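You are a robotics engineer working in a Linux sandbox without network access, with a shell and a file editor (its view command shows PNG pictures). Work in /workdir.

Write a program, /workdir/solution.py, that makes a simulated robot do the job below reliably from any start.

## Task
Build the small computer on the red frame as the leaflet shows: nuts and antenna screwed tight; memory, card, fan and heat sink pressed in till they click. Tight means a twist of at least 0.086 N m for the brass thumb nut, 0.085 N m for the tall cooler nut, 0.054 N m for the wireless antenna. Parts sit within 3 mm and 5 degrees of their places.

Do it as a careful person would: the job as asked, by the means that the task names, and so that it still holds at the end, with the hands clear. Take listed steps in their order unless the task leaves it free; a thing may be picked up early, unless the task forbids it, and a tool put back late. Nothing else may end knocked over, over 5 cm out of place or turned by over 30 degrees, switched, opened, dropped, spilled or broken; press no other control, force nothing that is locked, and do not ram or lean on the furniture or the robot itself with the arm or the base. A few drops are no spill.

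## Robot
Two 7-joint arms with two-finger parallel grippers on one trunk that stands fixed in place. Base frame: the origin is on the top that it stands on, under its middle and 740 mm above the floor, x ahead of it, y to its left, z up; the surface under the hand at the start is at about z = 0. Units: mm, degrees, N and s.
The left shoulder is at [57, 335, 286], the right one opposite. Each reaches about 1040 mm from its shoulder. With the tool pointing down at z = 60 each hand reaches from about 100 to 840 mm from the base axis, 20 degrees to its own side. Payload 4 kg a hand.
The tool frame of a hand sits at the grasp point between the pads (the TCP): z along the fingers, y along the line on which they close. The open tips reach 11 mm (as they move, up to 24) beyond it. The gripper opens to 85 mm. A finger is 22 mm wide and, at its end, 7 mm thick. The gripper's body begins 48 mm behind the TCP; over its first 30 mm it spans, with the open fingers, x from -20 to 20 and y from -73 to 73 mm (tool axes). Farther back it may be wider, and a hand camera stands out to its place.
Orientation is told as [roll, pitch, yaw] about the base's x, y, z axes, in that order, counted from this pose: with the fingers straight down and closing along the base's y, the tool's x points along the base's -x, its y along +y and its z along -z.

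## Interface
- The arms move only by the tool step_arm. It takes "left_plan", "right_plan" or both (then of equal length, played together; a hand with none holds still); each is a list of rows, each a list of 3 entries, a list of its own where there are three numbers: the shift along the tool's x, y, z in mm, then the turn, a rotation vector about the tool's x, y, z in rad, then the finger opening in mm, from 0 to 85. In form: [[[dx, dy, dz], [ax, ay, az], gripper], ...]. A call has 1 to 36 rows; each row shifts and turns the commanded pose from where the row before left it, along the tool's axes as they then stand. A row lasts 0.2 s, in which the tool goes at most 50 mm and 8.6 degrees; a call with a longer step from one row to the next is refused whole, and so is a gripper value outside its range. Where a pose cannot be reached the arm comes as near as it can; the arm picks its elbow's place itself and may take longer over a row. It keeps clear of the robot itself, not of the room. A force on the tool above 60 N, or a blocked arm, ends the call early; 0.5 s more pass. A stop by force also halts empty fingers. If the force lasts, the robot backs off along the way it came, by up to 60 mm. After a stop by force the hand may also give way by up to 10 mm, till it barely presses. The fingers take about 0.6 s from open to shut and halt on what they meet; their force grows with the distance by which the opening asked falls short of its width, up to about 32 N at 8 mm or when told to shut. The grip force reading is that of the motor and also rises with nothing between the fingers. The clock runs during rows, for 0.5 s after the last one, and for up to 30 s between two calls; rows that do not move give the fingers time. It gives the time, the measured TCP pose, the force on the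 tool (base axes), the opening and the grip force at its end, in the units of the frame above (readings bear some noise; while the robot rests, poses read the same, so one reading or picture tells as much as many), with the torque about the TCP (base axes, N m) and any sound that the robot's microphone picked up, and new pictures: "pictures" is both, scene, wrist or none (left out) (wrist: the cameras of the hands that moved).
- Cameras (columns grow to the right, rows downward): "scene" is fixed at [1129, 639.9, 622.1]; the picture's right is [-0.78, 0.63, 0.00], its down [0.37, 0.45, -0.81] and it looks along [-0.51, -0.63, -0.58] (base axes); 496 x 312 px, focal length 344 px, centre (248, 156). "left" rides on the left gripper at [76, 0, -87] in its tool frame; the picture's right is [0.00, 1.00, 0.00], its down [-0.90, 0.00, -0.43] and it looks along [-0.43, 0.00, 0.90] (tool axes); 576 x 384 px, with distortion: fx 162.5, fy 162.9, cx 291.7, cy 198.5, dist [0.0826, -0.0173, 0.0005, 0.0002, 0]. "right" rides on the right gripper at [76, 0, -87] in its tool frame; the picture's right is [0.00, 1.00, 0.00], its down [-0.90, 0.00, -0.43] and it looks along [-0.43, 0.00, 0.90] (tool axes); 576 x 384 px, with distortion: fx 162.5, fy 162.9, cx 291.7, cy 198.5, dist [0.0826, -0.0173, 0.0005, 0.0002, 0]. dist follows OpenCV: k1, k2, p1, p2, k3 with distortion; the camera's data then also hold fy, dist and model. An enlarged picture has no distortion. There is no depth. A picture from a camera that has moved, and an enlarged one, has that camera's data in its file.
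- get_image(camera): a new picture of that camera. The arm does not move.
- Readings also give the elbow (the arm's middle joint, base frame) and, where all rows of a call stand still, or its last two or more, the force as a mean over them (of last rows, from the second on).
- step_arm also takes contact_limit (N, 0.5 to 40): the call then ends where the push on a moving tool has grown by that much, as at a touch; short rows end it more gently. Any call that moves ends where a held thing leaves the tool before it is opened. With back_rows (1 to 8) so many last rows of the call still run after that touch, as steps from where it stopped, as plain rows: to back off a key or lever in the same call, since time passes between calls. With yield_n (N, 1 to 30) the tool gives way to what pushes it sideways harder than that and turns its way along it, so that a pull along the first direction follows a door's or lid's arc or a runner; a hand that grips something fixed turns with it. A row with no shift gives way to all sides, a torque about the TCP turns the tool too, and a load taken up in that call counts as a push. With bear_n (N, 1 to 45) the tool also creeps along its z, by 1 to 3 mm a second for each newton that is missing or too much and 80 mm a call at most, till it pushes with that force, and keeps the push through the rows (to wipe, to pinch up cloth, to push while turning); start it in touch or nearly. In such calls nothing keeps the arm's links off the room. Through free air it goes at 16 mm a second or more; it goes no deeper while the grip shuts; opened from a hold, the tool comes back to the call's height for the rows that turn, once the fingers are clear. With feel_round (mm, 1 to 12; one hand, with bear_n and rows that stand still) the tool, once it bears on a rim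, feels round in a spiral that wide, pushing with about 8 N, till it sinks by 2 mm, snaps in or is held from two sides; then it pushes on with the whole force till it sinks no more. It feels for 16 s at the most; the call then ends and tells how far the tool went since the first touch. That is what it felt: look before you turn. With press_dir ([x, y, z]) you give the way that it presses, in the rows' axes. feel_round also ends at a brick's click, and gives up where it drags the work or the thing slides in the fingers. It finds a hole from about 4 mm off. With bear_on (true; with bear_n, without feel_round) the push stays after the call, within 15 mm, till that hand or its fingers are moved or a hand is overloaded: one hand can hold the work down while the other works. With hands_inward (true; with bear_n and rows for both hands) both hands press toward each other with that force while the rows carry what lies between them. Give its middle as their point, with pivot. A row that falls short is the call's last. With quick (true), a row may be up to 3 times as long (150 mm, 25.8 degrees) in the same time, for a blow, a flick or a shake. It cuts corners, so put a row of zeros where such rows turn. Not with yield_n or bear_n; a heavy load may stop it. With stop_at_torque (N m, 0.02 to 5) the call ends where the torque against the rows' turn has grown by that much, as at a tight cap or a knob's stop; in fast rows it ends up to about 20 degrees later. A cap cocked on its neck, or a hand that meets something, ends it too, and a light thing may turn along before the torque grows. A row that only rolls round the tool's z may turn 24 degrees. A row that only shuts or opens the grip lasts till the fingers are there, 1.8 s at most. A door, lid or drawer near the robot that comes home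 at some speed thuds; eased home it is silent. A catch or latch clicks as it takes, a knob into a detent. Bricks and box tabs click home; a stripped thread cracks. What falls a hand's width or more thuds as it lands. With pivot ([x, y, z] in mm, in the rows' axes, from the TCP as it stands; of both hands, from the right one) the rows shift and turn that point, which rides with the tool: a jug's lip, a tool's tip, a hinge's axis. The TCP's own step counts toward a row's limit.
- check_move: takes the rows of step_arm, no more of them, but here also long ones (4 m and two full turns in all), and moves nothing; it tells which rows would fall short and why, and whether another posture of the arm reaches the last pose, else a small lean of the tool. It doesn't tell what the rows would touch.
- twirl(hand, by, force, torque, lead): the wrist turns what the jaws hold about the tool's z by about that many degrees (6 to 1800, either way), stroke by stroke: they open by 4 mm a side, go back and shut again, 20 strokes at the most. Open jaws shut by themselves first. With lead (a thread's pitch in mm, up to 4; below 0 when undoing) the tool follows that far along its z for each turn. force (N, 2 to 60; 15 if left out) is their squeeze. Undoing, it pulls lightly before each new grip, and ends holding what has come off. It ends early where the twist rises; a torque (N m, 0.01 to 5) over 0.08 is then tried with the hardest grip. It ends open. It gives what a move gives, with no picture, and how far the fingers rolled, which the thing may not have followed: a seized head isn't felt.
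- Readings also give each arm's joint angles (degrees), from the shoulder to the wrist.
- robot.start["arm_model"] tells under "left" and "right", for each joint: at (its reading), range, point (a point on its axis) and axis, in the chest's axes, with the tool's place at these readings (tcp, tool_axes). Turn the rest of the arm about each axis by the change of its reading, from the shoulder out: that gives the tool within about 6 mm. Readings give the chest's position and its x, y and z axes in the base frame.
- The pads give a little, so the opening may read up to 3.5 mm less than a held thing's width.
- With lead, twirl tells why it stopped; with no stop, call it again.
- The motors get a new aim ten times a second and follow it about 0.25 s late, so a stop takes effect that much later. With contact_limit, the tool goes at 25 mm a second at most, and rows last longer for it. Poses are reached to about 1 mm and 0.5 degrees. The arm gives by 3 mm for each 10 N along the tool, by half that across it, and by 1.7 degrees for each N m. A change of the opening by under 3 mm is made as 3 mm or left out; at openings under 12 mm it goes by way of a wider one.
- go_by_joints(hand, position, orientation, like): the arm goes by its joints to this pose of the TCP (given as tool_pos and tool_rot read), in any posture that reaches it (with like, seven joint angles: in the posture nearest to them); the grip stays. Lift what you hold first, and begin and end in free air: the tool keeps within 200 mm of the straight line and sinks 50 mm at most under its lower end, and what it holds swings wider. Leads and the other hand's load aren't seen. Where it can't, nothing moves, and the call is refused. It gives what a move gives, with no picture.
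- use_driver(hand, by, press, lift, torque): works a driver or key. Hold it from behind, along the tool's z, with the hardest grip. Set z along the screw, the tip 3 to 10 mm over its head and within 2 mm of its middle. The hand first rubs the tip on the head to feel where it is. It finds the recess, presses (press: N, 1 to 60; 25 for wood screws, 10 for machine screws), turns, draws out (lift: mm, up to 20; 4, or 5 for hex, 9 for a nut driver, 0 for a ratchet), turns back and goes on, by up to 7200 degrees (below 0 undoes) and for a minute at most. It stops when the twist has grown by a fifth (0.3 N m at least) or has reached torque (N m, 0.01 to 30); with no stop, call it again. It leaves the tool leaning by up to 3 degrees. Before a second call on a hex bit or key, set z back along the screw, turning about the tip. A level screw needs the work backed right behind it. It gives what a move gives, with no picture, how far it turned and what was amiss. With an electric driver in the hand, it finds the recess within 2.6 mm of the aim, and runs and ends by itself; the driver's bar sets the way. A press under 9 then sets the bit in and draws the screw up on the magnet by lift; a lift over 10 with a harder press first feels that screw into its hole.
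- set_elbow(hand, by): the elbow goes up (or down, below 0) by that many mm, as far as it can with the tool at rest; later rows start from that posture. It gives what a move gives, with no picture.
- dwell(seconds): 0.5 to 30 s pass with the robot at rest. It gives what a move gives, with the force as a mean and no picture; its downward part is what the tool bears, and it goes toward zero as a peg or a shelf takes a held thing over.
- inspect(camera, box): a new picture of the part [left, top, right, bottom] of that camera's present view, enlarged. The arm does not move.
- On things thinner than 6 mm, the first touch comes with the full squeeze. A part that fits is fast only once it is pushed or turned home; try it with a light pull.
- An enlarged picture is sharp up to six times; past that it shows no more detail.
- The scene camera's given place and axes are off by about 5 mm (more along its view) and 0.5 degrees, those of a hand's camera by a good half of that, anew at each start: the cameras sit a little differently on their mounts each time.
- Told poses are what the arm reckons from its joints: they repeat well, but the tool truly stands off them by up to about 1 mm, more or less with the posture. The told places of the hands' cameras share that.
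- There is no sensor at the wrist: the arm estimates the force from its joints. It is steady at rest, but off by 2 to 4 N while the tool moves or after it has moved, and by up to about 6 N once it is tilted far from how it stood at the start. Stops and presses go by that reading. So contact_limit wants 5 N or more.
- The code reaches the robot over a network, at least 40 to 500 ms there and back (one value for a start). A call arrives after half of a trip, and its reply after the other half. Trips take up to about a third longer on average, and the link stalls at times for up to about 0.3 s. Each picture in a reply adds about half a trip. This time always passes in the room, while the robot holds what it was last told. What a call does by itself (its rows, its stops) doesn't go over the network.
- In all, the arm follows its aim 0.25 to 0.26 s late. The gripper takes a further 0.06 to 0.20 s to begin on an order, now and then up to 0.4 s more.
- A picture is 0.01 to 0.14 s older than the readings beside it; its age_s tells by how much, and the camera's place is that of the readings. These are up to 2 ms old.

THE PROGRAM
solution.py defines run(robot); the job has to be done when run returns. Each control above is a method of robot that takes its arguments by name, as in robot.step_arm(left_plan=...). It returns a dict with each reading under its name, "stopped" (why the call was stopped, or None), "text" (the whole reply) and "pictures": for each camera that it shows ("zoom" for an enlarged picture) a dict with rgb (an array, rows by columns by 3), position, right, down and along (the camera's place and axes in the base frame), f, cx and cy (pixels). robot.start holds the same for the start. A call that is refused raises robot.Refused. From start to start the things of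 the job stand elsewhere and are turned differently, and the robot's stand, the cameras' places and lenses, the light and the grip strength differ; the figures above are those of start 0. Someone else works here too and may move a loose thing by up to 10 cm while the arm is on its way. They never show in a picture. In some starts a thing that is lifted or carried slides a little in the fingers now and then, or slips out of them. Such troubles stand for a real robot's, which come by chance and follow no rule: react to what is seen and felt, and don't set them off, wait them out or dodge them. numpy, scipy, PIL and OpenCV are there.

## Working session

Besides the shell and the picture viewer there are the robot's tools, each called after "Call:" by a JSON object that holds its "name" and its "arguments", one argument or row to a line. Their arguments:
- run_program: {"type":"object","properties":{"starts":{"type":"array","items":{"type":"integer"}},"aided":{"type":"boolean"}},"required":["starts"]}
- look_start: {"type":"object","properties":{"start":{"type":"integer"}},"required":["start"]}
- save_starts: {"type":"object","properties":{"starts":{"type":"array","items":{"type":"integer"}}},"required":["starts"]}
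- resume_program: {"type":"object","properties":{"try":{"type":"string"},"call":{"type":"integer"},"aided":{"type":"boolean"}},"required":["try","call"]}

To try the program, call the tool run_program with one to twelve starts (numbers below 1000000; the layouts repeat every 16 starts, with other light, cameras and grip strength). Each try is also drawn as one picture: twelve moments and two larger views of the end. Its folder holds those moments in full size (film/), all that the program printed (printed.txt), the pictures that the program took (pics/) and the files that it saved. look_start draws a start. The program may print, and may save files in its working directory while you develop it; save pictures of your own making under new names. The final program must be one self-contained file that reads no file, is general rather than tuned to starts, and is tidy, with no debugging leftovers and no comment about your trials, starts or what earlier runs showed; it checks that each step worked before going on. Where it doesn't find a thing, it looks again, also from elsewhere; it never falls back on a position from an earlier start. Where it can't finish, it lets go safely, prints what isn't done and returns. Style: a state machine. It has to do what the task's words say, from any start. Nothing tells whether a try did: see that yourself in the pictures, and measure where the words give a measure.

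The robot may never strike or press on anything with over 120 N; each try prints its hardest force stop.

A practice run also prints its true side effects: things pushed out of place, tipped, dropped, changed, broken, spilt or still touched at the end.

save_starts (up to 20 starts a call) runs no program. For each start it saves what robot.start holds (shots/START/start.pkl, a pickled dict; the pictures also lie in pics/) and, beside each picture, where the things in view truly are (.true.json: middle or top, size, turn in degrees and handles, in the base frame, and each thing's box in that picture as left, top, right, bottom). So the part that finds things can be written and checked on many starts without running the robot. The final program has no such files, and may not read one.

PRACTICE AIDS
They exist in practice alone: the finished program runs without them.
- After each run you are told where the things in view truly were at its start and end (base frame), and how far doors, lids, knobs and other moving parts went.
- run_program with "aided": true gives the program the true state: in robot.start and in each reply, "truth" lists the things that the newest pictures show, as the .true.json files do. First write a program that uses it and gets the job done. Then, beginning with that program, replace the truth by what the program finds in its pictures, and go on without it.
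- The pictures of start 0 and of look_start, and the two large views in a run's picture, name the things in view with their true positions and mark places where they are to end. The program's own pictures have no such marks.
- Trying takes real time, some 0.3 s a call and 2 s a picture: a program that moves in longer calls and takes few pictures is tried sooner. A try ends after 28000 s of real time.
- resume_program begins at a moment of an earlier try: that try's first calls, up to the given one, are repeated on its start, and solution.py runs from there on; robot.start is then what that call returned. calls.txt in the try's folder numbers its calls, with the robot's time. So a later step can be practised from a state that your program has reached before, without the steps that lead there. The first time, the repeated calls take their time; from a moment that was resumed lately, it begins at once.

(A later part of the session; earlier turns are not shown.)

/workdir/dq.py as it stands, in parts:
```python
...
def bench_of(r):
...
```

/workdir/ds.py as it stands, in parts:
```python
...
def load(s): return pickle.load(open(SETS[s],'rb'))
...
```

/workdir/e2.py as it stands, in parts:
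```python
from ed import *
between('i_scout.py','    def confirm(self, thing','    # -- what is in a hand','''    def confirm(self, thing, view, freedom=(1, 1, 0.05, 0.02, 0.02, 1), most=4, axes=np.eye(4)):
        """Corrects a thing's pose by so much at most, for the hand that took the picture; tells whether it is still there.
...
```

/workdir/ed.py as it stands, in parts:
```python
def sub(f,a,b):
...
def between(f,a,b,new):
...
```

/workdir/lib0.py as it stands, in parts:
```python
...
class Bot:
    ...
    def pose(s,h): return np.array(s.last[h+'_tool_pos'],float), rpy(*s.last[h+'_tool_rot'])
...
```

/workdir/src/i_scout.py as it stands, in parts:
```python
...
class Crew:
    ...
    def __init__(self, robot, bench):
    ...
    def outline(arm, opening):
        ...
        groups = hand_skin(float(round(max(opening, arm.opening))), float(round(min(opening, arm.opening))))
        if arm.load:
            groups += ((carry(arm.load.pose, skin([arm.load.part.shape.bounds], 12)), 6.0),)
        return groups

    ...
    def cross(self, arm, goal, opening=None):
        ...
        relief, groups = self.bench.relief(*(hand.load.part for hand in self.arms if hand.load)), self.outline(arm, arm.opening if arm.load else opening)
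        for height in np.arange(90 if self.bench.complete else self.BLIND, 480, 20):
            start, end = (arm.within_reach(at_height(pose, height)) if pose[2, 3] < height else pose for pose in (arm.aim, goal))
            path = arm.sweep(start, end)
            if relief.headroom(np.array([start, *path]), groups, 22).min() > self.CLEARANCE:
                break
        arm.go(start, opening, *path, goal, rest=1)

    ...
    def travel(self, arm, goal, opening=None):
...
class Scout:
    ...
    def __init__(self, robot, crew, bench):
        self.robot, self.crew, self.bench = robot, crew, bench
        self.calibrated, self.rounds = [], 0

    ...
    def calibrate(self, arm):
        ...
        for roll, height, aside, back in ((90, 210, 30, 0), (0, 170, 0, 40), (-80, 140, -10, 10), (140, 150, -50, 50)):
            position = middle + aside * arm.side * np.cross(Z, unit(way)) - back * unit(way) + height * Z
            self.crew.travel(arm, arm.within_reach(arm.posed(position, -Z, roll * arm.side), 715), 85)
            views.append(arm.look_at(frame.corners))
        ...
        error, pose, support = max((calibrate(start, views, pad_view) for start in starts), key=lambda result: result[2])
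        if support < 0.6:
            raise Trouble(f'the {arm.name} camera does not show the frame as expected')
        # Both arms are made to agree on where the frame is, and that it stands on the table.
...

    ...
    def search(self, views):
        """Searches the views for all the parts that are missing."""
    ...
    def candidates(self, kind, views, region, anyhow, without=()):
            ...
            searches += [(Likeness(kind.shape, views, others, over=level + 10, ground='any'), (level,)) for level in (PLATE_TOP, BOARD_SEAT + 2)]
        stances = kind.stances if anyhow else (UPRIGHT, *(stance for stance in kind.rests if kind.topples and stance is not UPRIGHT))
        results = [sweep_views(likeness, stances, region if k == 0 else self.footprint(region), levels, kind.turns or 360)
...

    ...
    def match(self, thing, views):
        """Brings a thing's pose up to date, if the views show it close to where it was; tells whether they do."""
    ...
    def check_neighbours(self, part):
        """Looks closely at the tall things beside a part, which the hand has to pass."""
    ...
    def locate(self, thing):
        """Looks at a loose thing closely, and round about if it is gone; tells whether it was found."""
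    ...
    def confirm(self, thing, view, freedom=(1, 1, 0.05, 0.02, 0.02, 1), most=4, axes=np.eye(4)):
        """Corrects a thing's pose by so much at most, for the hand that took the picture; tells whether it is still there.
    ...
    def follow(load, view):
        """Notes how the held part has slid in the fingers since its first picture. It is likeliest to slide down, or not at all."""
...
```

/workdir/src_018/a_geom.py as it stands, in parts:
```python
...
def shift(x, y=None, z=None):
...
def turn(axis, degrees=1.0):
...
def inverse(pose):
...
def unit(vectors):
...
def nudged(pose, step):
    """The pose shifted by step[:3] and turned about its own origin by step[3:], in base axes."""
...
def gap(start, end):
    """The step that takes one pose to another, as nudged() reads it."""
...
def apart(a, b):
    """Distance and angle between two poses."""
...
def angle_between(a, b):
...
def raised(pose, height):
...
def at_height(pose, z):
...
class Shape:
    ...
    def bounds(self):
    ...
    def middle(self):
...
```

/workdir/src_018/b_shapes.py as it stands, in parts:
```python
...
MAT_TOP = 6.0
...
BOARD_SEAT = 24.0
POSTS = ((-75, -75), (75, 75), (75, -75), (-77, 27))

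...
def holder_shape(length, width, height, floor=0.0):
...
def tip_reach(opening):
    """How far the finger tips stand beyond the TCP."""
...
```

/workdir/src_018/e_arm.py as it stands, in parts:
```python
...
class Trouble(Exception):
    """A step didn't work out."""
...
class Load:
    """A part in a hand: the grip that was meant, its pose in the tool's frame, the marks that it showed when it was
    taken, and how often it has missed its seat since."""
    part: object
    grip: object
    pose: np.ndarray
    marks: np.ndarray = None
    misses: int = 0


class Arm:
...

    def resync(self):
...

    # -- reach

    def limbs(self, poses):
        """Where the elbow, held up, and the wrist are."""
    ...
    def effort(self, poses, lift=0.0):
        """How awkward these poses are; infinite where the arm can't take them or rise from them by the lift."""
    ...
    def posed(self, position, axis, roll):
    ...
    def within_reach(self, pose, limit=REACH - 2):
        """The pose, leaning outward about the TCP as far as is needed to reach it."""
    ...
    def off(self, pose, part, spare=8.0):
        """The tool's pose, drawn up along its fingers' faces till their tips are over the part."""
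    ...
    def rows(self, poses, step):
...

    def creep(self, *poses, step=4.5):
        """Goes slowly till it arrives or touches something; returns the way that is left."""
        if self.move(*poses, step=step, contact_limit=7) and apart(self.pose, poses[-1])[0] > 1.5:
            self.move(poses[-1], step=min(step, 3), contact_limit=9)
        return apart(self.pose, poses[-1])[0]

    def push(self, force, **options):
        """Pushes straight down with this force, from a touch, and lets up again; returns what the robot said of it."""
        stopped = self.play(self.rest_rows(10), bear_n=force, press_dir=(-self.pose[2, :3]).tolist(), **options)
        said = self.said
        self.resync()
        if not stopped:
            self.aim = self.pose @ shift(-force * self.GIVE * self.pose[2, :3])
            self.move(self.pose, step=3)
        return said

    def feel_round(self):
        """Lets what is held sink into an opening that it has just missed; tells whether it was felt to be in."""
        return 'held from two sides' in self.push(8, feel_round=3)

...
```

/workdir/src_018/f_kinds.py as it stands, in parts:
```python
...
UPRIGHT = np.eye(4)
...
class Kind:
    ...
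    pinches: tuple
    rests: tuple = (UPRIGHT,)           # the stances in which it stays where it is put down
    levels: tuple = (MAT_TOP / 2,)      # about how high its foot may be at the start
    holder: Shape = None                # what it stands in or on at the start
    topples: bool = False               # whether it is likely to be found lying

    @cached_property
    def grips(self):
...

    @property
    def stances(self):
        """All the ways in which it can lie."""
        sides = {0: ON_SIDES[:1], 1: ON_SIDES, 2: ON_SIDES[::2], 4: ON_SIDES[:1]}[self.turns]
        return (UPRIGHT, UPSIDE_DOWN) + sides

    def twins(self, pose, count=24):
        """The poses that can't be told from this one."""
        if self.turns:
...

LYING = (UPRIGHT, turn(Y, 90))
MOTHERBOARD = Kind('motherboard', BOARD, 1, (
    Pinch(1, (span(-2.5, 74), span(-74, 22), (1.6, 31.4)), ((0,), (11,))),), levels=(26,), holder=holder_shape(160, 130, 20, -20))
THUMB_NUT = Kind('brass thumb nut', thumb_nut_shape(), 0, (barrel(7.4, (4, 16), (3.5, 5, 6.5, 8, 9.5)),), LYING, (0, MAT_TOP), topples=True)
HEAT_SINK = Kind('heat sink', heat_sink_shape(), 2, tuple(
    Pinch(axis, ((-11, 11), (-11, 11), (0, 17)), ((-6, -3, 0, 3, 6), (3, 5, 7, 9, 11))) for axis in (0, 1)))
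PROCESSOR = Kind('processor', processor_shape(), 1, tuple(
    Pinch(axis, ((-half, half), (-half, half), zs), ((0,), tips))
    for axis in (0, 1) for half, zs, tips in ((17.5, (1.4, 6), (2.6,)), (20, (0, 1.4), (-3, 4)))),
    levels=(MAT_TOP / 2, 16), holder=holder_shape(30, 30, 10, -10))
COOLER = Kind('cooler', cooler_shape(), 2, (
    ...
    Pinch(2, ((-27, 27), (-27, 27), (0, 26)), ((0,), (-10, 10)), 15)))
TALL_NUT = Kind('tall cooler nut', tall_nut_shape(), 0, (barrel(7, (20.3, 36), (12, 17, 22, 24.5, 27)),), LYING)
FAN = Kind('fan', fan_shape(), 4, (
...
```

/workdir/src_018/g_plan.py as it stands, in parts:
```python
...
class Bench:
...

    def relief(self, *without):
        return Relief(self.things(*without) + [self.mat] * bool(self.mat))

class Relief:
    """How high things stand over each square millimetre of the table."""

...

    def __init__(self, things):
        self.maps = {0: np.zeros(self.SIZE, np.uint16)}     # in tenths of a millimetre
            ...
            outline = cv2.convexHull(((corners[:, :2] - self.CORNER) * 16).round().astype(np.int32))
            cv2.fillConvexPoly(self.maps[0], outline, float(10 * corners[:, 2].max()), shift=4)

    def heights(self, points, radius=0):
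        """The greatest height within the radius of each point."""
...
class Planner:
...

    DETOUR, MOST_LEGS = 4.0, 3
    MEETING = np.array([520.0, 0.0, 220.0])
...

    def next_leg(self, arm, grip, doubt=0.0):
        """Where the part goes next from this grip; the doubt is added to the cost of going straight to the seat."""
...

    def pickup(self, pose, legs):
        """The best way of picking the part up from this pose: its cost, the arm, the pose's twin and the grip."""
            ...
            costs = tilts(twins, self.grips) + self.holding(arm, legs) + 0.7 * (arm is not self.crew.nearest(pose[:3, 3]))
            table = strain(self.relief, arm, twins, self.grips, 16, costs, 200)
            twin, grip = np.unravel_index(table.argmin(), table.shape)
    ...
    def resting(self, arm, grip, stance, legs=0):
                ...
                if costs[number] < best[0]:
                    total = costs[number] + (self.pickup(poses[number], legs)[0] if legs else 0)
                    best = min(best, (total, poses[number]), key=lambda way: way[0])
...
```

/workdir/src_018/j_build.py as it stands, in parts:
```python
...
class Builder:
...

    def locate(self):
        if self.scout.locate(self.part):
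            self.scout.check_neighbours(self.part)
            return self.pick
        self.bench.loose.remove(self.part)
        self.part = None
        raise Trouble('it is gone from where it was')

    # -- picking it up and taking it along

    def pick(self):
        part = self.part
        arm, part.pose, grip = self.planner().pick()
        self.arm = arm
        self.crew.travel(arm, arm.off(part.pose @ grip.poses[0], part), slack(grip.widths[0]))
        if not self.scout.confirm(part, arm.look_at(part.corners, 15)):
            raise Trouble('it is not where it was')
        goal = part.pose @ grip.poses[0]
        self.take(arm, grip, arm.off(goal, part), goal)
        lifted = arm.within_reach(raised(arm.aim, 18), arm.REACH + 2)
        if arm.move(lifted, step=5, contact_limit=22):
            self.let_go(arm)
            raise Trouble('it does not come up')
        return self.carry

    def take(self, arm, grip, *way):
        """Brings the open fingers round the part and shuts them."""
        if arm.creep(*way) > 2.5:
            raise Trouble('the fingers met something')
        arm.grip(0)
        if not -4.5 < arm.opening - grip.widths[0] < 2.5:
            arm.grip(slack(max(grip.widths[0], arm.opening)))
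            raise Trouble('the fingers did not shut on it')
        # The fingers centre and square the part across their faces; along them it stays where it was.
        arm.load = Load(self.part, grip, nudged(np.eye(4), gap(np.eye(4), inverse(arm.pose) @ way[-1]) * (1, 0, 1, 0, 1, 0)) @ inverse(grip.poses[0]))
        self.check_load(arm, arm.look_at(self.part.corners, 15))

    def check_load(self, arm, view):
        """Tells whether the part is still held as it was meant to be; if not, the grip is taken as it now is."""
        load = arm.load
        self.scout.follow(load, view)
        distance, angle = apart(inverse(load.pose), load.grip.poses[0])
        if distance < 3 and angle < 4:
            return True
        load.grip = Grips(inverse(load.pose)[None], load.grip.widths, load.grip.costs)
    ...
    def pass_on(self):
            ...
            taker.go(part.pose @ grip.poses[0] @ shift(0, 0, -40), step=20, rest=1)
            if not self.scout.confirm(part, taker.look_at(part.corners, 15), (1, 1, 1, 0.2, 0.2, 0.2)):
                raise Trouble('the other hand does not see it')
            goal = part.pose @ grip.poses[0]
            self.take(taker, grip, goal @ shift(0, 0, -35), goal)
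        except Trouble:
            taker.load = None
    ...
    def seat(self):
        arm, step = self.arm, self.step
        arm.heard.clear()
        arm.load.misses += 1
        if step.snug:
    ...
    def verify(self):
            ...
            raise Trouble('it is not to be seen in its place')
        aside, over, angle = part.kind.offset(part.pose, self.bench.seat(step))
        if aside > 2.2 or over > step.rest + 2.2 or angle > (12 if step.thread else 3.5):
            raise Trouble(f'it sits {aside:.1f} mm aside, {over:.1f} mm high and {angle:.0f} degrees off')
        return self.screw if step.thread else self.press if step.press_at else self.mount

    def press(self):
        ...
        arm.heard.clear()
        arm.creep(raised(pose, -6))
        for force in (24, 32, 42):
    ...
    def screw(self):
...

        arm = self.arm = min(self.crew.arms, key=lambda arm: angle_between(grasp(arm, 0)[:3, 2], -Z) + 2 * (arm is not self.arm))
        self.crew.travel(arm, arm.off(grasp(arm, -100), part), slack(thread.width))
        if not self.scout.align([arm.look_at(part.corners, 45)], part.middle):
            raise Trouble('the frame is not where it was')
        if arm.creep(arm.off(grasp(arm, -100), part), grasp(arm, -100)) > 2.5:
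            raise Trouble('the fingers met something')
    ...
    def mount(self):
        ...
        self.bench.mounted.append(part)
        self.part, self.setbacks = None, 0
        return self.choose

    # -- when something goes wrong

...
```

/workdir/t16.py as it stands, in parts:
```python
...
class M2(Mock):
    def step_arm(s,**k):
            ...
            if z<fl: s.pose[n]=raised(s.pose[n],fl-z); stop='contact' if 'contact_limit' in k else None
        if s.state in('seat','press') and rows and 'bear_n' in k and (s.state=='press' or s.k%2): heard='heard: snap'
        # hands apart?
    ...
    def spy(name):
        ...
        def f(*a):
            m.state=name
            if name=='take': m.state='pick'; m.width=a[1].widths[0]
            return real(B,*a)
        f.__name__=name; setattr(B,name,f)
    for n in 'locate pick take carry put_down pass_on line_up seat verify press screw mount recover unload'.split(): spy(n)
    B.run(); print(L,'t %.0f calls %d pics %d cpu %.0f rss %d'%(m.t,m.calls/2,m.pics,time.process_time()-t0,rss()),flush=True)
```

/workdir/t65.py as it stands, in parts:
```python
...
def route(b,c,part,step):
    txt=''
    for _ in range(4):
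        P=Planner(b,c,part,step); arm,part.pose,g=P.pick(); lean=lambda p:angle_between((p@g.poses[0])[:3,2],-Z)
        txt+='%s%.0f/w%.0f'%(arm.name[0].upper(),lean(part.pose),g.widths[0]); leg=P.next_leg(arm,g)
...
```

```bash
cd /workdir && cat > /tmp/e1.py <<'EOF'
from ed import *
# 1 calibration
sub('i_scout.py',"self.calibrated, self.rounds = [], 0","self.calibrated, self.misfits, self.rounds = [], 0, 0")
sub('i_scout.py',"""- back * unit(way) + height * Z
            self.crew.travel(arm, arm.within_reach(arm.posed(position, -Z, roll * arm.side), 715), 85)""",
"""- back * unit(way) + (height + 10 * self.misfits) * Z
            self.crew.travel(arm, arm.within_reach(arm.posed(position, -Z, (roll - 10 * self.misfits) * arm.side), 715), 85)""")
sub('i_scout.py',"""        if support < 0.6:
            raise Trouble(f'the {arm.name} camera""","""        if support < 0.7 - 0.04 * self.misfits:
            self.misfits += 1
            raise Trouble(f'the {arm.name} camera""")
# 6 carrying
sub('i_scout.py',"""        for height in np.arange(90 if self.bench.complete else self.BLIND, 480, 20):""",
"""        clearance = self.CLEARANCE + (0.25 * arm.load.part.shape.radius if arm.load else 0)
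        for height in np.arange(90 if self.bench.complete else self.BLIND, 480, 20):""")
sub('i_scout.py',""".min() > self.CLEARANCE:
                break
        arm.go(start, opening, *path, goal, rest=1)""",""".min() > clearance:
                break
        if arm.load and apart(arm.aim, start)[0] > 5:
            arm.go(start, step=30)
        arm.go(start, opening, *path, goal, step=32 if arm.load else 46, rest=1)""")
# 5 creep, sink_to
between('e_arm.py',"    def creep(self","    def push(self",'''    def creep(self, *poses, step=4.5):
        """Goes slowly till it arrives or touches something; tells whether it arrived."""
        stopped = self.move(*poses, step=step, contact_limit=7)
        if apart(self.pose, poses[-1])[0] > 1.5:
            self.resync()
            stopped = self.move(poses[-1], step=min(step, 3), contact_limit=9)
        return apart(self.pose, poses[-1])[0] < (2.5 if stopped else 4.5)

    def sink_to(self, height):
        """Comes straight down to a height, as exactly as the joints' friction allows."""
        for _ in range(7):
            over = self.pose[2, 3] - height
            if -0.6 < over < 0.45:
                break
            aim = raised(self.aim, -over + (2.5 if over < 0 else 0.5 if over > 1.5 else 0))
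            if not self.play(self.rows([aim], 3) + self.rest_rows(1)):
                self.aim = aim

''')
sub('e_arm.py','''    """A part in a hand: the grip that was meant, its pose in the tool's frame, the marks that it showed when it was
    taken, and how often it has missed its seat since."""
    part: object
    grip: object
    pose: np.ndarray
''','''    """A part in a hand: the grip that was meant, its pose in the tool's frame, the fingers' opening and the marks that
    it showed when it was taken, and how often it has missed its seat since."""
    part: object
    grip: object
    pose: np.ndarray
    opening: float
''')
sub('f_kinds.py',"((17.5, (1.4, 6), (2.6,)), (20, (0, 1.4), (-3, 4)))),\n    levels=(MAT_TOP / 2, 16), holder=holder_shape(30, 30, 10, -10))",
 "((17.5, (1.4, 6), (1.3,)), (20, (0, 1.4), (-3, 4)))),\n    levels=(MAT_TOP / 2, 16), holder=holder_shape(30, 30, 10, -10), low=True)")
sub('f_kinds.py',"""    topples: bool = False               # whether it is likely to be found lying
""","""    topples: bool = False               # whether it is likely to be found lying
    low: bool = False                   # whether its sides are so low that the fingers have to feel for the right height
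""")
between('j_build.py',"    def locate(self):","    def check_load(",'''    def locate(self):
        if not self.scout.locate(self.part):
            self.bench.loose.remove(self.part)
            self.part = None
            raise Trouble('it is gone from where it was')
        if self.seated:
            return self.fasten
        self.scout.check_neighbours(self.part)
        return self.pick

    # -- picking it up and taking it along

    def pick(self):
        part = self.part
        arm, part.pose, grip = self.planner().pick()
        self.arm = arm
        self.crew.travel(arm, arm.off(part.pose @ grip.poses[0], part), slack(grip.widths[0]))
        if not self.scout.confirm(part, arm.look_at(part.corners, 15)):
            raise Trouble('it is not where it was')
        goal = part.pose @ grip.poses[0]
        if part.kind.low:
            self.feel_for(arm, grip, goal)
        elif not arm.creep(arm.off(goal, part), goal):
            raise Trouble('the fingers met something')
        self.take(arm, grip, goal)
        lifted = arm.within_reach(raised(arm.aim, 18), arm.REACH + 2)
        if arm.move(lifted, step=5, contact_limit=22) or lifted[2, 3] - arm.pose[2, 3] > 3.5:
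            arm.creep(goal)
            self.let_go(arm)
            raise Trouble('it does not come up')
        return self.carry

    def feel_for(self, arm, grip, goal):
        """Touches a low part's top with the shut fingers, and brings them round it at the height that this tells."""
        top = self.part.middle[2] + np.ptp(self.part.shape.bounds[:, 2]) / 2
        depth = top - carry(goal, (tip_reach(0) + TIP_ROUNDING) * Z)[2]
        arm.grip(0)
        arm.go(raised(goal, depth + 5), step=8)
        arm.creep(raised(goal, depth - 7), step=3)
        height = arm.pose[2, 3] - depth
        arm.go(raised(goal, depth + 8), step=8)
        arm.grip(slack(grip.widths[0]))
        if abs(height - goal[2, 3]) > 3:
            raise Trouble('its top is not where it seems to be')
        if not arm.creep(at_height(goal, height + 1.5)):
            raise Trouble('the fingers met something')
        arm.sink_to(height)

    def take(self, arm, grip, goal):
        """Shuts the fingers on the part; the goal is where the tool was meant to be."""
        arm.grip(0)
        if not -4.5 < arm.opening - grip.widths[0] < 1.8:
            arm.grip(slack(max(grip.widths[0], arm.opening)))
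            raise Trouble('the fingers did not shut on it')
        # The fingers centre and square the part across their faces; along them it stays where it was.
        miss = nudged(np.eye(4), gap(np.eye(4), inverse(arm.pose) @ goal) * (1, 0, 1, 0, 1, 0))
        arm.load = Load(self.part, grip, miss @ inverse(grip.poses[0]), arm.opening)
        self.check_load(arm, arm.look_at(self.part.corners, 15))

''')
sub('j_build.py',"""        load = arm.load
        self.scout.follow(load, view)
""","""        load = arm.load
        if arm.twisted:
            raise Trouble('it has twisted in the fingers')
        self.scout.follow(load, view)
""")
sub('e_arm.py',"""    # -- reach

""","""    @property
    def twisted(self):
        \"\"\"Whether the fingers' opening tells that the load no longer lies between them as it did.\"\"\"
        return abs(self.opening - self.load.opening) > 2.5

    # -- reach

""")
sub('j_build.py',"""taker.look_at(part.corners, 15), (1, 1, 1, 0.2, 0.2, 0.2)):""","""taker.look_at(part.corners, 15), (1, 0.15, 1, 0.02, 1, 0.02), 20, giver.pose):""")
sub('j_build.py',"""            self.take(taker, grip, goal @ shift(0, 0, -35), goal)
""","""            if not taker.creep(goal @ shift(0, 0, -35), goal):
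                raise Trouble('the fingers met something')
            self.take(taker, grip, goal)
""")
sub('j_build.py',"""        aside, over, angle = part.kind.offset(part.pose, self.bench.seat(step))
        if aside > 2.2 or over > step.rest + 2.2 or angle > (12 if step.thread else 3.5):
            raise Trouble(f'it sits {aside:.1f} mm aside, {over:.1f} mm high and {angle:.0f} degrees off')
        return self.screw if step.thread else self.press if step.press_at else self.mount
""","""        if not self.seated:
            raise Trouble('it sits {:.1f} mm aside, {:.1f} mm high and {:.0f} degrees off'.format(*self.misfit()))
        return self.fasten

    def misfit(self):
        return self.part.kind.offset(self.part.pose, self.bench.seat(self.step))

    @property
    def seated(self):
        aside, over, angle = self.misfit()
        return aside < 2.2 and -3 < over < self.step.rest + 2.2 and angle < (12 if self.step.thread else 3.5)

    def fasten(self):
        return self.screw if self.step.thread else self.press if self.step.press_at and not self.clicked else self.mount
""")
sub('j_build.py',"""        arm.heard.clear()
        arm.creep(raised(pose, -6))""","""        arm.creep(raised(pose, -6))""")
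sub('j_build.py',"""        self.part, self.setbacks = None, 0
        return self.choose""","""        self.part, self.setbacks = None, 0
        for arm in self.crew.arms:
            arm.heard.clear()
        return self.choose""")
sub('j_build.py',"""        arm = self.arm = min(self.crew.arms, key=lambda arm: angle_between(grasp(arm, 0)[:3, 2], -Z) + 2 * (arm is not self.arm))
""","""        def awkwardness(arm):
            return angle_between(grasp(arm, 0)[:3, 2], -Z) + 2 * min(arm.effort(grasp(arm, 0)), 20) + 0.3 * (arm is not self.arm)

        arm = self.arm = min(self.crew.arms, key=awkwardness)
""")
sub('j_build.py',"if arm.creep(arm.off(grasp(arm, -100), part), grasp(arm, -100)) > 2.5:","if not arm.creep(arm.off(grasp(arm, -100), part), grasp(arm, -100)):")
sub('j_build.py',"""        if arm.load:
            return self.carry
        if failed == self.prepare:""","""        if arm.load and (arm.twisted or failed == self.carry or arm.load.misses >= 4):
            self.unload()
        if arm.load:
            return self.carry
        if failed == self.prepare:""")
sub('b_shapes.py',"""POSTS = (""","""TIP_ROUNDING = 1.3      # the finger tips touch a flat top so much later than their outline suggests
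POSTS = (""")
EOF
PYTHONPATH=/workdir python3 /tmp/e1.py && ./build.sh && grep -n "rest=2\|FOLLOW.*first" runs/018_start*/log.txt | head -0; python3 - <<'EOF'
import re,glob,collections
# openings at take and later while held
for f in sorted(glob.glob('/workdir/runs/018_start*/log.txt')):
    L=open(f).read().split('\n'); kind=None; w=None; out=[]; held=None
    for l in L:
        m=re.match(r'== (\w+) (.*) t\d+ real',l)
        if m:
            kind=m[2]
            if m[1] in('let_go','set_back','pass_on') and held: out.append('%s %.1f[%+.1f %+.1f]'%(kind.split()[-1][:5],held[0],min(held)-held[0],max(held)-held[0])); held=None
        m=re.search(r' w ([\d.]+) J7',l)
        if m:
            w=float(m[1])
            if held: held.append(w)
        if 'FOLLOW' in l and 'first' in l: held=[w]
    print(f[-20:-8],' '.join(out))
EOF
```

```text
/018_start48 mothe 21.8[+0.0 +0.0] nut 14.8[+0.0 +0.0] nut 14.1[+0.0 +0.0] nut 14.1[+0.0 +0.0] nut 14.4[-0.3 +0.0] nut 14.1[+0.0 +0.0] sink 21.8[+0.0 +0.0] proce 34.8[+0.0 +0.0] coole 54.0[+0.0 +0.0] nut 14.1[+0.0 +0.0] nut 14.1[+0.0 +0.0] nut 13.7[+0.0 +0.0] nut 13.7[+0.0 +0.0] nut 13.7[+0.0 +0.0] nut 14.1[+0.0 +0.0] fan 50.0[+0.0 +0.0] modul 7.0[-0.3 +0.0] anten 12.6[+0.0 +0.0] card 16.3[+0.0 +0.0] drive 69.9[+0.0 +0.0] drive 69.9[+0.0 +0.0] drive 70.3[-0.4 +0.0] suppl 54.0[+0.0 +0.0]
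/018_start50 mothe 22.1[+0.0 +3.2] mothe 22.1[+0.0 +0.0] nut 14.1[+0.0 +0.0] nut 14.1[+0.0 +0.0] nut 14.7[-0.6 +0.0] sink 22.1[+0.0 +0.0] proce 34.9[+0.0 +0.0] coole 54.1[+0.0 +0.0] nut 13.4[+0.0 +0.0] nut 14.1[+0.0 +0.0] fan 49.9[+0.0 +0.0] modul 6.7[+0.0 +0.0] modul 7.0[-0.3 +0.0] anten 12.5[+0.0 +0.0] card 63.7[+0.0 +0.0] card 16.3[+0.0 +56.7] drive 70.1[+0.0 +0.0] drive 70.1[+0.0 +0.0] suppl 54.1[+0.0 +0.0]
/018_start51 mothe 21.9[+0.0 +0.0] nut 13.9[+0.0 +0.0] nut 14.8[+0.0 +0.0] sink 21.9[+0.0 +0.0] proce 34.9[+0.0 +0.0] proce 34.9[+0.0 +0.0] coole 54.1[+0.0 +0.0] nut 13.6[+0.0 +0.0] nut 13.9[-0.3 +0.0] fan 50.0[+0.0 +0.0] modul 6.8[+0.0 +0.0] modul 6.8[+0.0 +0.0] anten 12.4[+0.0 +0.0] card 63.6[+0.0 +0.0] drive 70.0[+0.0 +0.0] drive 70.0[+0.0 +0.0] suppl 54.1[+0.0 +0.0]
/018_start53 mothe 22.1[+0.0 +0.0] nut 14.5[-0.4 +0.0] nut 14.1[+0.0 +0.0] nut 14.1[+0.0 +0.0] sink 22.1[+0.0 +0.0] proce 34.9[+0.0 +0.0] proce 34.9[-34.9 +0.0] proce 34.4[+0.0 +0.0] proce 35.3[-35.3 +0.0] proce 35.3[+0.0 +0.0] coole 54.0[+0.0 +0.0] nut 13.7[+0.0 +0.0] nut 14.1[-0.4 +0.0] fan 50.0[+0.0 +0.0] modul 6.7[+0.0 +0.4] modul 7.1[-0.4 +0.0] anten 12.0[+0.0 +0.0] card 16.4[+0.0 +0.0] drive 69.9[+0.0 +0.0] drive 69.9[+0.0 +0.0] suppl 54.0[+0.0 +0.0]
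/018_start54 mothe 21.8[+0.0 +0.0] nut 14.1[+0.0 +0.0] nut 14.1[+0.0 +0.0] sink 21.8[+0.0 +0.0] proce 34.8[+0.0 +0.0] coole 54.0[+0.0 +0.0] nut 14.1[-14.1 +0.0] nut 13.7[+0.0 +0.0] nut 14.1[+0.0 +0.0] fan 50.0[+0.0 +0.0] modul 6.7[+0.0 +0.0] modul 6.7[+0.0 +0.3] anten 11.8[+0.0 +0.0] card 63.6[+0.0 +0.0] card 16.3[+0.0 +56.6] drive 69.9[+0.0 +0.0] drive 69.9[+0.0 +0.0] suppl 54.0[+0.0 +0.0]
/018_start59 mothe 22.0[+0.0 +0.0] nut 14.1[+0.0 +0.0] nut 14.8[-0.4 +0.0] sink 22.0[+0.0 +0.0] proce 35.3[+0.0 +0.0] proce 35.0[-35.0 +0.0] proce 35.3[-35.3 +0.0] coole 54.0[+0.0 +0.0] coole 54.0[+0.0 +0.0] coole 54.0[+0.0 +0.0]
/018_start60 mothe 22.0[+0.0 +0.0] nut 14.0[+0.0 +0.0] nut 14.8[+0.0 +0.0] sink 22.0[+0.0 +0.0] coole 54.0[+0.0 +0.0] nut 14.0[+0.0 +0.0] nut 13.5[+0.0 +0.0] fan 50.0[+0.0 +0.0] modul 7.2[-0.4 +0.0] modul 6.8[+0.0 +0.4] anten 12.5[+0.0 +0.0] card 63.5[+0.0 +0.0] card 16.5[+0.0 +56.3] drive 6.8[+0.0 +0.0] drive 6.8[+0.0 +0.0] suppl 54.0[+0.0 +0.0]
/018_start61 mothe 22.1[+0.0 +0.0] nut 14.1[+0.0 +0.0] nut 14.1[-0.4 +0.0] nut 14.5[-0.4 +0.0] nut 14.1[+0.0 +0.4] nut 14.7[+0.0 +0.0] nut 14.7[+0.0 +0.0] sink 22.1[+0.0 +0.0] sink 22.1[+0.0 +0.0] proce 34.9[+0.0 +0.0] proce 34.9[+0.0 +0.0] coole 54.0[+0.0 +0.0] nut 14.1[-14.1 +0.0] nut 13.7[+0.0 +0.0] nut 13.7[+0.0 +0.0] fan 50.0[+0.0 +0.0] modul 6.7[+0.0 +0.0] modul 6.7[+0.0 +0.0] anten 12.4[+0.0 +0.0] card 16.4[+0.0 +0.0] drive 69.9[+0.0 +0.0] drive 69.9[+0.0 +0.0] suppl 54.0[+0.0 +0.0]
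/018_start63 mothe 22.1[+0.0 +0.0] nut 14.0[+0.0 +0.0] nut 14.0[+0.0 +0.0] sink 22.1[+0.0 +0.0] proce 34.7[+0.0 +0.0] coole 54.1[+0.0 +0.0] nut 14.0[+0.0 +0.0] nut 14.0[+0.0 +0.0] fan 49.9[+0.0 +0.0] modul 7.1[-0.2 +0.0] modul 7.1[-0.2 +0.0] anten 12.0[+0.0 +0.0] card 63.7[+0.0 +0.0] card 16.3[+0.0 +56.2] drive 69.9[+0.0 +0.0] drive 69.9[+0.0 +0.0] suppl 54.1[+0.0 +0.0]
```

```bash
cd /workdir && cat > /tmp/e2.py <<'EOF'
from ed import *
sub('f_kinds.py',"""(barrel(7.4, (4, 16), (3.5, 5, 6.5, 8, 9.5)),), LYING, (0, MAT_TOP), topples=True)""",
"""(
    barrel(7.4, (4, 16), (3.5, 5, 6.5, 8, 9.5, 11, 12.5)),
    Pinch(2, ((-4.5, 4.5), (-4.5, 4.5), (0, 16)), ((-4, 0, 4), (-4, 0, 4)), 15)), LYING, (0, MAT_TOP), topples=True)""")
sub('f_kinds.py',"""((-6, -3, 0, 3, 6), (3, 5, 7, 9, 11))) for axis in (0, 1)))""",
"""((-6, -3, 0, 3, 6), (3, 5, 7, 9, 11, 13))) for axis in (0, 1)),
    (UPRIGHT, *ON_SIDES[::2]))""")
sub('f_kinds.py',"(12, 17, 22, 24.5, 27))","(12, 17, 22, 24.5, 27, 30, 33))")
sub('g_plan.py',"DETOUR, MOST_LEGS = 4.0, 3","DETOUR, MOST_LEGS = 4.0, 4")
EOF
PYTHONPATH=/workdir python3 /tmp/e2.py && ./build.sh && cat bn.py && export OMP_NUM_THREADS=1 && (timeout 560 python3 t65.py 1 0 2 > /tmp/a.txt 2>&1 & timeout 560 python3 t65.py 2 6 12 > /tmp/b.txt 2>&1; wait; cat /tmp/a.txt /tmp/b.txt)
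```

```text
from ds2 import *
BEN=pickle.load(open('/workdir/v/benches.pkl','rb')); BEN[7]=BEN[0],(-100,0); BEN[9]=BEN[0],(-50,-50)
def bench_of(L,m=None):
    d,T=BEN[L],np.eye(4)
    if isinstance(d,tuple): d,T=d[0],shift(*d[1],0)
    m=m or Mock(L); b=Bench(); c=Crew(m,b); sc=Scout(m,c,b)
    b.frame=Thing(FRAME,at_height(T@d['frame'],0)); b.mat=Thing(MAT,T@d['mat']); b.clearings=carry(T,d['clearings'][0]),d['clearings'][1]
    b.fixtures=[Thing(LEAFLET if l else CARD.holder,T@p) for l,p in d['fix']]
    for n,p in d['loose']:
        k=next(k for k in KINDS if k.name==n); p=T@p; z=k.shape.heights(p)[0]
        if k is MEMORY or k is TALL_NUT or (k is HEAT_SINK and L!=3) or (k is THUMB_NUT and z>=0): p=k.shape.rested(k.shape.levelled(p) if k is not THUMB_NUT else shift(p[:3,3]),z)
        if k is THUMB_NUT and z<0:
            mid=carry(p,k.shape.middle); p=turn(Z,heading(p[:3,2]))@turn(Y,90); p=shift(mid-carry(p,k.shape.middle))@p
            p=k.shape.rested(p,6 if (abs(carry(inverse(b.mat.pose),mid))[:2]<(160,420)).all() else 0)
        sc.add(Thing(k.shape,p,k))
    return m,b,c,sc
0 brass thumb nut 1 [453. 198.   8.] foot 0  there is no way to take it to its place
0 brass thumb nut 1 [669. 369.  14.] foot 6  there is no way to take it to its place
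0 heat sink 2 [ 621. -173.   17.] foot 6  there is no way to take it to its place
2 heat sink 1 [ 522. -163.   14.] foot 6  there is no way to take it to its place
motherboard0 2/2 0s; nut0 4/4 6s; nut1 2/4 7s; nut2 4/4 10s; sink0 2/2 1s; sink1 1/2 3s; sink2 1/2 1s; sink3 2/2 2s; processor0 2/2 0s; processor1 2/2 0s; cooler0 2/2 1s; cooler1 2/2 1s; cooler2 2/2 1s; cooler3 2/2 1s; nut0 4/4 4s; nut1 4/4 6s; nut2 4/4 6s; fan0 2/2 1s; fan1 2/2 1s; fan2 2/2 1s; module2 4/4 1s; module3 4/4 1s; antenna2 2/2 3s; card4 2/2 1s; card5 2/2 0s; drive3 4/4 1s; supply0 2/2 0s; supply1 2/2 2s; supply2 2/2 1s; supply3 2/2 1s
6 brass thumb nut 1 [527.  79.  14.] foot 6  there is no way to take it to its place
6 tall cooler nut 2 [ 688. -102.   33.] foot 26  there is no way to take it to its place
12 brass thumb nut 1 [405. 305.  14.] foot 6  there is no way to take it to its place
motherboard0 2/2 0s; nut0 4/4 5s; nut1 2/4 7s; nut2 4/4 9s; sink0 2/2 1s; sink1 2/2 3s; sink2 2/2 3s; sink3 2/2 1s; processor0 2/2 0s; processor1 2/2 0s; cooler0 2/2 1s; cooler1 2/2 2s; cooler2 2/2 2s; cooler3 2/2 0s; nut0 4/4 4s; nut1 4/4 8s; nut2 3/4 7s; fan0 2/2 0s; fan1 2/2 1s; fan2 2/2 1s; module2 4/4 2s; module3 4/4 1s; antenna2 2/2 4s; card4 2/2 1s; card5 2/2 1s; drive3 4/4 1s; supply0 2/2 0s; supply1 2/2 2s; supply2 2/2 1s; supply3 2/2 1s
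```

```bash
cd /workdir && cat > /tmp/e3.py <<'EOF'
from ed import *
sub('f_kinds.py',"""((-4, 0, 4), (-4, 0, 4)), 15)), LYING, (0, MAT_TOP), topples=True)""","""((-4, 0, 4), (-4, 0, 4)), 15)), ANY_WAY, (0, MAT_TOP), topples=True)""")
sub('f_kinds.py',"""    (UPRIGHT, *ON_SIDES[::2]))""","""    (*ANY_WAY, ON_SIDES[0]))""")
sub('f_kinds.py',"LYING = (UPRIGHT, turn(Y, 90))\n","LYING = (UPRIGHT, turn(Y, 90))\nANY_WAY = (*LYING, UPSIDE_DOWN)\n")
sub('i_scout.py',"if kind.topples and stance is not UPRIGHT))","if kind.topples and abs(stance[2, 2]) < 0.5))")
sub('g_plan.py',"""    def relief(self, *without):
        return Relief(self.things(*without) + [self.mat] * bool(self.mat))""","""    def relief(self, *without, leeway=0):
        return Relief(self.things(*without) + [self.mat] * bool(self.mat), leeway)""")
sub('g_plan.py','''    """How high things stand over each square millimetre of the table."""''','''    """How high things stand over each square millimetre of the table, with their outlines drawn in by the leeway."""''')
sub('g_plan.py',"def __init__(self, things):","def __init__(self, things, leeway=0):")
sub('g_plan.py',"""float(10 * corners[:, 2].max()), shift=4)
""","""float(10 * corners[:, 2].max()), shift=4)
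        self.maps[0] = cv2.erode(self.maps[0], np.ones((2 * leeway + 1,) * 2, np.uint8))
""")
between('g_plan.py',"    def pick(self):","    def next_leg(",'''    def pick(self):
        """The arm that is to pick the part up, the twin of the part's pose that its grip refers to, that grip, and the
        fingers' opening. Where the part is hemmed in, they open less and may brush what is next to it."""
        for leeway in range(4):
            relief = self.bench.relief(self.part, leeway=leeway)
            for legs in range(1, self.MOST_LEGS + 1):
                cost, arm, twin, grip = self.pickup(self.part.pose, legs, relief)
                if self.bearable(cost, legs):
                    return arm, twin, grip, slack(grip.widths[0], max(8 - 2 * leeway, 4))
        raise Trouble('there is no way to take it to its place')

''')
sub('g_plan.py',"def pickup(self, pose, legs):","def pickup(self, pose, legs, relief):")
sub('g_plan.py',"table = strain(self.relief, arm, twins, self.grips, 16, costs, 200)","table = strain(relief, arm, twins, self.grips, 16, costs, 200)")
sub('g_plan.py',"self.pickup(poses[number], legs)[0]","self.pickup(poses[number], legs, self.relief)[0]")
sub('j_build.py',"""        arm, part.pose, grip = self.planner().pick()
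        self.arm = arm
        self.crew.travel(arm, arm.off(part.pose @ grip.poses[0], part), slack(grip.widths[0]))""","""        arm, part.pose, grip, opening = self.planner().pick()
        self.arm = arm
        self.crew.travel(arm, arm.off(part.pose @ grip.poses[0], part), opening)""")
sub('j_build.py',"self.feel_for(arm, grip, goal)","self.feel_for(arm, goal, opening)")
sub('j_build.py',"def feel_for(self, arm, grip, goal):","def feel_for(self, arm, goal, opening):")
sub('j_build.py',"""        arm.grip(slack(grip.widths[0]))
        if abs(height""","""        arm.grip(opening)
        if abs(height""")
sub('/workdir/t65.py',"arm,part.pose,g=P.pick()","arm,part.pose,g,_=P.pick()")
sub('/workdir/t65.py',"for _ in range(4):\n        P","for _ in range(5):\n        P")
EOF
PYTHONPATH=/workdir python3 /tmp/e3.py && ./build.sh && grep -n "pick()" t15.py; export OMP_NUM_THREADS=1 && (timeout 560 python3 t65.py 1 0 2 4 > /tmp/a.txt 2>&1 & timeout 560 python3 t65.py 2 6 12 3 > /tmp/b.txt 2>&1; wait; cat /tmp/a.txt /tmp/b.txt)
```

```text
8:                P=Planner(b,c,part,step); arm,part.pose,g=P.pick(); lean=lambda p:angle_between((p@g.poses[0])[:3,2],-Z)
0 brass thumb nut 1 [453. 198.   8.] foot 0  there is no way to take it to its place
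0 brass thumb nut 1 [669. 369.  14.] foot 6  there is no way to take it to its place
0 heat sink 2 [ 621. -173.   17.] foot 6  there is no way to take it to its place
4 brass thumb nut 1 [ 522. -135.   34.] foot 26  there is no way to take it to its place
4 heat sink 2 [ 615. -113.   40.] foot 29  there is no way to take it to its place
4 graphics card 4 [ 325. -130.    8.] foot 0  there is no way to take it to its place
motherboard0 3/3 0s; nut0 6/6 5s; nut1 3/6 6s; nut2 6/6 8s; sink0 3/3 1s; sink1 3/3 4s; sink2 1/3 1s; sink3 3/3 2s; processor0 3/3 0s; processor1 3/3 0s; cooler0 3/3 1s; cooler1 3/3 1s; cooler2 3/3 1s; cooler3 3/3 1s; nut0 6/6 3s; nut1 6/6 6s; nut2 6/6 6s; fan0 3/3 0s; fan1 3/3 1s; fan2 3/3 1s; module2 6/6 1s; module3 6/6 1s; antenna2 3/3 3s; card4 2/3 1s; card5 3/3 0s; drive3 6/6 1s; supply0 3/3 0s; supply1 3/3 2s; supply2 3/3 2s; supply3 3/3 1s
6 brass thumb nut 1 [527.  79.  14.] foot 6  there is no way to take it to its place
12 brass thumb nut 1 [405. 305.  14.] foot 6  there is no way to take it to its place
3 motherboard 0 [ 713. -271.   43.] foot 24 moved there is no room to put it down
3 brass thumb nut 1 [788. 287.  14.] foot 6  there is no way to take it to its place
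3 tall cooler nut 1 [605.  32.  33.] foot 14 moved there is no room to put it down
3 memory module 3 [724. 146.   9.] foot 6  there is no way to take it to its place
3 graphics card 5 [ 692. -152.   47.] foot 39  there is no way to take it to its place
motherboard0 2/3 0s; nut0 6/6 4s; nut1 3/6 8s; nut2 6/6 8s; sink0 3/3 1s; sink1 3/3 2s; sink2 3/3 2s; sink3 3/3 2s; processor0 3/3 0s; processor1 3/3 0s; cooler0 3/3 1s; cooler1 3/3 2s; cooler2 3/3 2s; cooler3 3/3 1s; nut0 6/6 3s; nut1 5/6 7s; nut2 6/6 6s; fan0 3/3 0s; fan1 3/3 1s; fan2 3/3 1s; module2 6/6 1s; module3 5/6 1s; antenna2 3/3 4s; card4 3/3 1s; card5 2/3 1s; drive3 6/6 1s; supply0 3/3 0s; supply1 3/3 2s; supply2 3/3 1s; supply3 3/3 1s
```

```bash
cd /workdir && cat > t67.py <<'EOF'
from t65 import *
for L,p,st,si in ((6,(527,79,14),1,1),(12,(405,305,14),1,1),(0,(453,198,8),1,1),(0,(669,369,14),1,1)):
    m,b,c,sc=bench_of(L); step=STEPS[si]
    for s in STEPS[:si]:
        part=next(t for t in b.loose if t.kind is s.kind); b.loose.remove(part); part.pose=b.seat(s); b.mounted.append(part)
    part=next(t for t in b.loose if t.kind is step.kind); k=part.kind
    T=k.stances[st]; part.pose=shift(p-carry(T,k.shape.middle))@T
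    P=Planner(b,c,part,step); tw=k.twins(part.pose)
    print(L,[(t.kind.name if t.kind else 'fix', round(np.linalg.norm((carry(t.pose,t.shape.points)-p)[:,:2],axis=1).min())) for t in b.things(part) if np.linalg.norm((carry(t.pose,t.shape.points)-p)[:,:2],axis=1).min()<40] if all(len(t.shape.points) for t in b.things(part)) else '')
    for arm in c.arms:
        t=strain(P.relief,arm,tw,k.grips,16,tilts(tw,k.grips)); ok=np.isfinite(t).any(0)
        print(arm.name,'free grips',ok.sum(),[np.isfinite(P.holding(arm,l)[ok]).sum() for l in (1,2,3,4)], np.isfinite(P.grounded(k.grips)[:,ok]).sum(1))
    print([np.isfinite(P.holding(c.arms[0],l)).sum() for l in (1,2,3,4)], [P.pickup(part.pose,l,P.relief)[0] for l in (1,2,3,4)])
EOF
OMP_NUM_THREADS=1 python3 t67.py
```

```text
6 
left free grips 112 [np.int64(0), np.int64(0), np.int64(0), np.int64(0)] [  0   0 112]
right free grips 228 [np.int64(0), np.int64(0), np.int64(0), np.int64(0)] [  0   0 228]
[np.int64(1454), np.int64(2547), np.int64(2547), np.int64(2547)] [np.float64(inf), np.float64(inf), np.float64(inf), np.float64(inf)]
12 
left free grips 18 [np.int64(0), np.int64(0), np.int64(0), np.int64(0)] [ 0  0 18]
right free grips 0 [np.int64(0), np.int64(0), np.int64(0), np.int64(0)] [0 0 0]
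[np.int64(1540), np.int64(2547), np.int64(2547), np.int64(2547)] [np.float64(inf), np.float64(inf), np.float64(inf), np.float64(inf)]
0 
left free grips 444 [np.int64(0), np.int64(0), np.int64(0), np.int64(0)] [  0   0 444]
right free grips 482 [np.int64(0), np.int64(0), np.int64(0), np.int64(0)] [  0   0 482]
[np.int64(1420), np.int64(2531), np.int64(2531), np.int64(2531)] [np.float64(inf), np.float64(inf), np.float64(inf), np.float64(inf)]
0 
left free grips 494 [np.int64(0), np.int64(0), np.int64(0), np.int64(0)] [  0   0 474]
right free grips 0 [np.int64(0), np.int64(0), np.int64(0), np.int64(0)] [0 0 0]
[np.int64(1420), np.int64(2531), np.int64(2531), np.int64(2531)] [np.float64(inf), np.float64(inf), np.float64(inf), np.float64(inf)]
```

```bash
cd /workdir && cat > /tmp/e4.py <<'EOF'
from ed import *
sub('f_kinds.py',"""((-4, 0, 4), (-4, 0, 4)), 15)), ANY_WAY, (0, MAT_TOP), topples=True)""","""((-4, 0, 4), (-4, 0, 4)), 15)),
    (*ANY_WAY, turn(Y, 115)), (0, MAT_TOP), topples=True)""")
sub('i_scout.py',"abs(stance[2, 2]) < 0.5))","abs(stance[2, 2]) < 0.1))")
sub('f_kinds.py',"# the stances in which it stays where it is put down","# the stances in which it may be put down")
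sub('/workdir/t15.py',"arm,part.pose,g=P.pick()","arm,part.pose,g,_=P.pick()")
sub('/workdir/t16.py',"""        if s.state in('seat','press') and rows""","""        if s.state=='feel_for' and s.w[n]==0 and rows:
            over=carry(s.pose[n],(tip_reach(0)-TIP_ROUNDING)*Z)[2]-B.part.corners[:,2].max()
            if over<0: s.pose[n]=raised(s.pose[n],-over); stop='contact'
        if s.state in('seat','press') and rows""")
sub('/workdir/t16.py',"'locate pick take carry","'locate pick feel_for take carry")
sub('/workdir/t16.py',"            if name=='take':","            if name=='take' and B.part.kind.low: print('  cpu grip off by',gap(a[0].pose,a[2]).round(1))\n            if name=='take':")
EOF
PYTHONPATH=/workdir python3 /tmp/e4.py && ./build.sh; export OMP_NUM_THREADS=1 && (timeout 560 python3 t65.py 1 0 > /tmp/a.txt 2>&1 & timeout 560 python3 t16.py 1 2 6 > /tmp/b.txt 2>&1; wait; cat /tmp/a.txt /tmp/b.txt)
```

```text
0 heat sink 2 [ 621. -173.   17.] foot 6  there is no way to take it to its place
motherboard0 1/1 0s; nut0 2/2 4s; nut1 2/2 10s; nut2 2/2 6s; sink0 1/1 1s; sink1 1/1 2s; sink2 0/1 1s; sink3 1/1 2s; processor0 1/1 0s; processor1 1/1 0s; cooler0 1/1 1s; cooler1 1/1 1s; cooler2 1/1 1s; cooler3 1/1 1s; nut0 2/2 3s; nut1 2/2 6s; nut2 2/2 4s; fan0 1/1 0s; fan1 1/1 1s; fan2 1/1 2s; module2 2/2 2s; module3 2/2 1s; antenna2 1/1 3s; card4 1/1 1s; card5 1/1 0s; drive3 2/2 1s; supply0 1/1 0s; supply1 1/1 1s; supply2 1/1 1s; supply3 1/1 1s
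  cpu grip off by [ 0.   0.   2.6  0.  -0.   0. ]
The computer is built.
1 t 1161 calls 444 pics 148 cpu 28 rss 165
  LIMIT left [555.  -9. 130.] [461. -21.  12. -73.]
  LIMIT left [554. -17. 130.] [461. -10.  10. -77.]
  LIMIT left [554. -23. 130.] [466.   2.  11. -83.]
heat sink, verify: it sits 0.0 mm aside, 14.5 mm high and 0 degrees off
heat sink, verify: it sits 0.0 mm aside, 14.5 mm high and 0 degrees off
heat sink, verify: it sits 0.0 mm aside, 14.5 mm high and 0 degrees off
heat sink, verify: it sits 0.0 mm aside, 14.5 mm high and 0 degrees off
heat sink, verify: it sits 0.0 mm aside, 14.5 mm high and 0 degrees off
heat sink, verify: it sits 0.0 mm aside, 14.5 mm high and 0 degrees off
heat sink, verify: it sits 0.0 mm aside, 14.5 mm high and 0 degrees off
heat sink, verify: it sits 0.0 mm aside, 14.5 mm high and 0 degrees off
heat sink, verify: it sits 0.0 mm aside, 14.5 mm high and 0 degrees off
heat sink, verify: it sits 0.0 mm aside, 14.5 mm high and 0 degrees off
heat sink, verify: it sits 0.0 mm aside, 14.5 mm high and 0 degrees off
Not done: heat sink, processor, cooler, tall cooler nut, tall cooler nut, fan, memory module, memory module, antenna, graphics card, drive, drive, power supply.
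2 t 782 calls 389 pics 135 cpu 18 rss 172
  LIMIT right [484.  49. 170.] [433. -17.  11.  83.]
  LIMIT right [486.  42. 170.] [428.  -8.  10.  81.]
  LIMIT right [488.  36. 170.] [423.   4.   9.  76.]
  LIMIT right [490.  31. 170.] [422.  13.   9.  73.]
  LIMIT right [491.  25. 170.] [421.  22.  10.  71.]
  LIMIT right [493.  20. 170.] [420.  29.  11.  70.]
  LIMIT right [494.  15. 170.] [419.  36.  12.  69.]
heat sink, verify: it sits 0.0 mm aside, 14.5 mm high and 0 degrees off
heat sink, verify: it sits 0.0 mm aside, 14.5 mm high and 0 degrees off
heat sink, verify: it sits 0.0 mm aside, 14.5 mm high and 0 degrees off
heat sink, verify: it sits 0.0 mm aside, 14.5 mm high and 0 degrees off
heat sink, verify: it sits 0.0 mm aside, 14.5 mm high and 0 degrees off
heat sink, verify: it sits 0.0 mm aside, 14.5 mm high and 0 degrees off
heat sink, verify: it sits 0.0 mm aside, 14.5 mm high and 0 degrees off
heat sink, verify: it sits 0.0 mm aside, 14.5 mm high and 0 degrees off
heat sink, verify: it sits 0.0 mm aside, 14.5 mm high and 0 degrees off
heat sink, verify: it sits 0.0 mm aside, 14.5 mm high and 0 degrees off
heat sink, verify: it sits 0.0 mm aside, 14.5 mm high and 0 degrees off
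Not done: heat sink, processor, cooler, tall cooler nut, tall cooler nut, fan, memory module, memory module, antenna, graphics card, drive, drive, power supply.
6 t 788 calls 389 pics 135 cpu 16 rss 175
```

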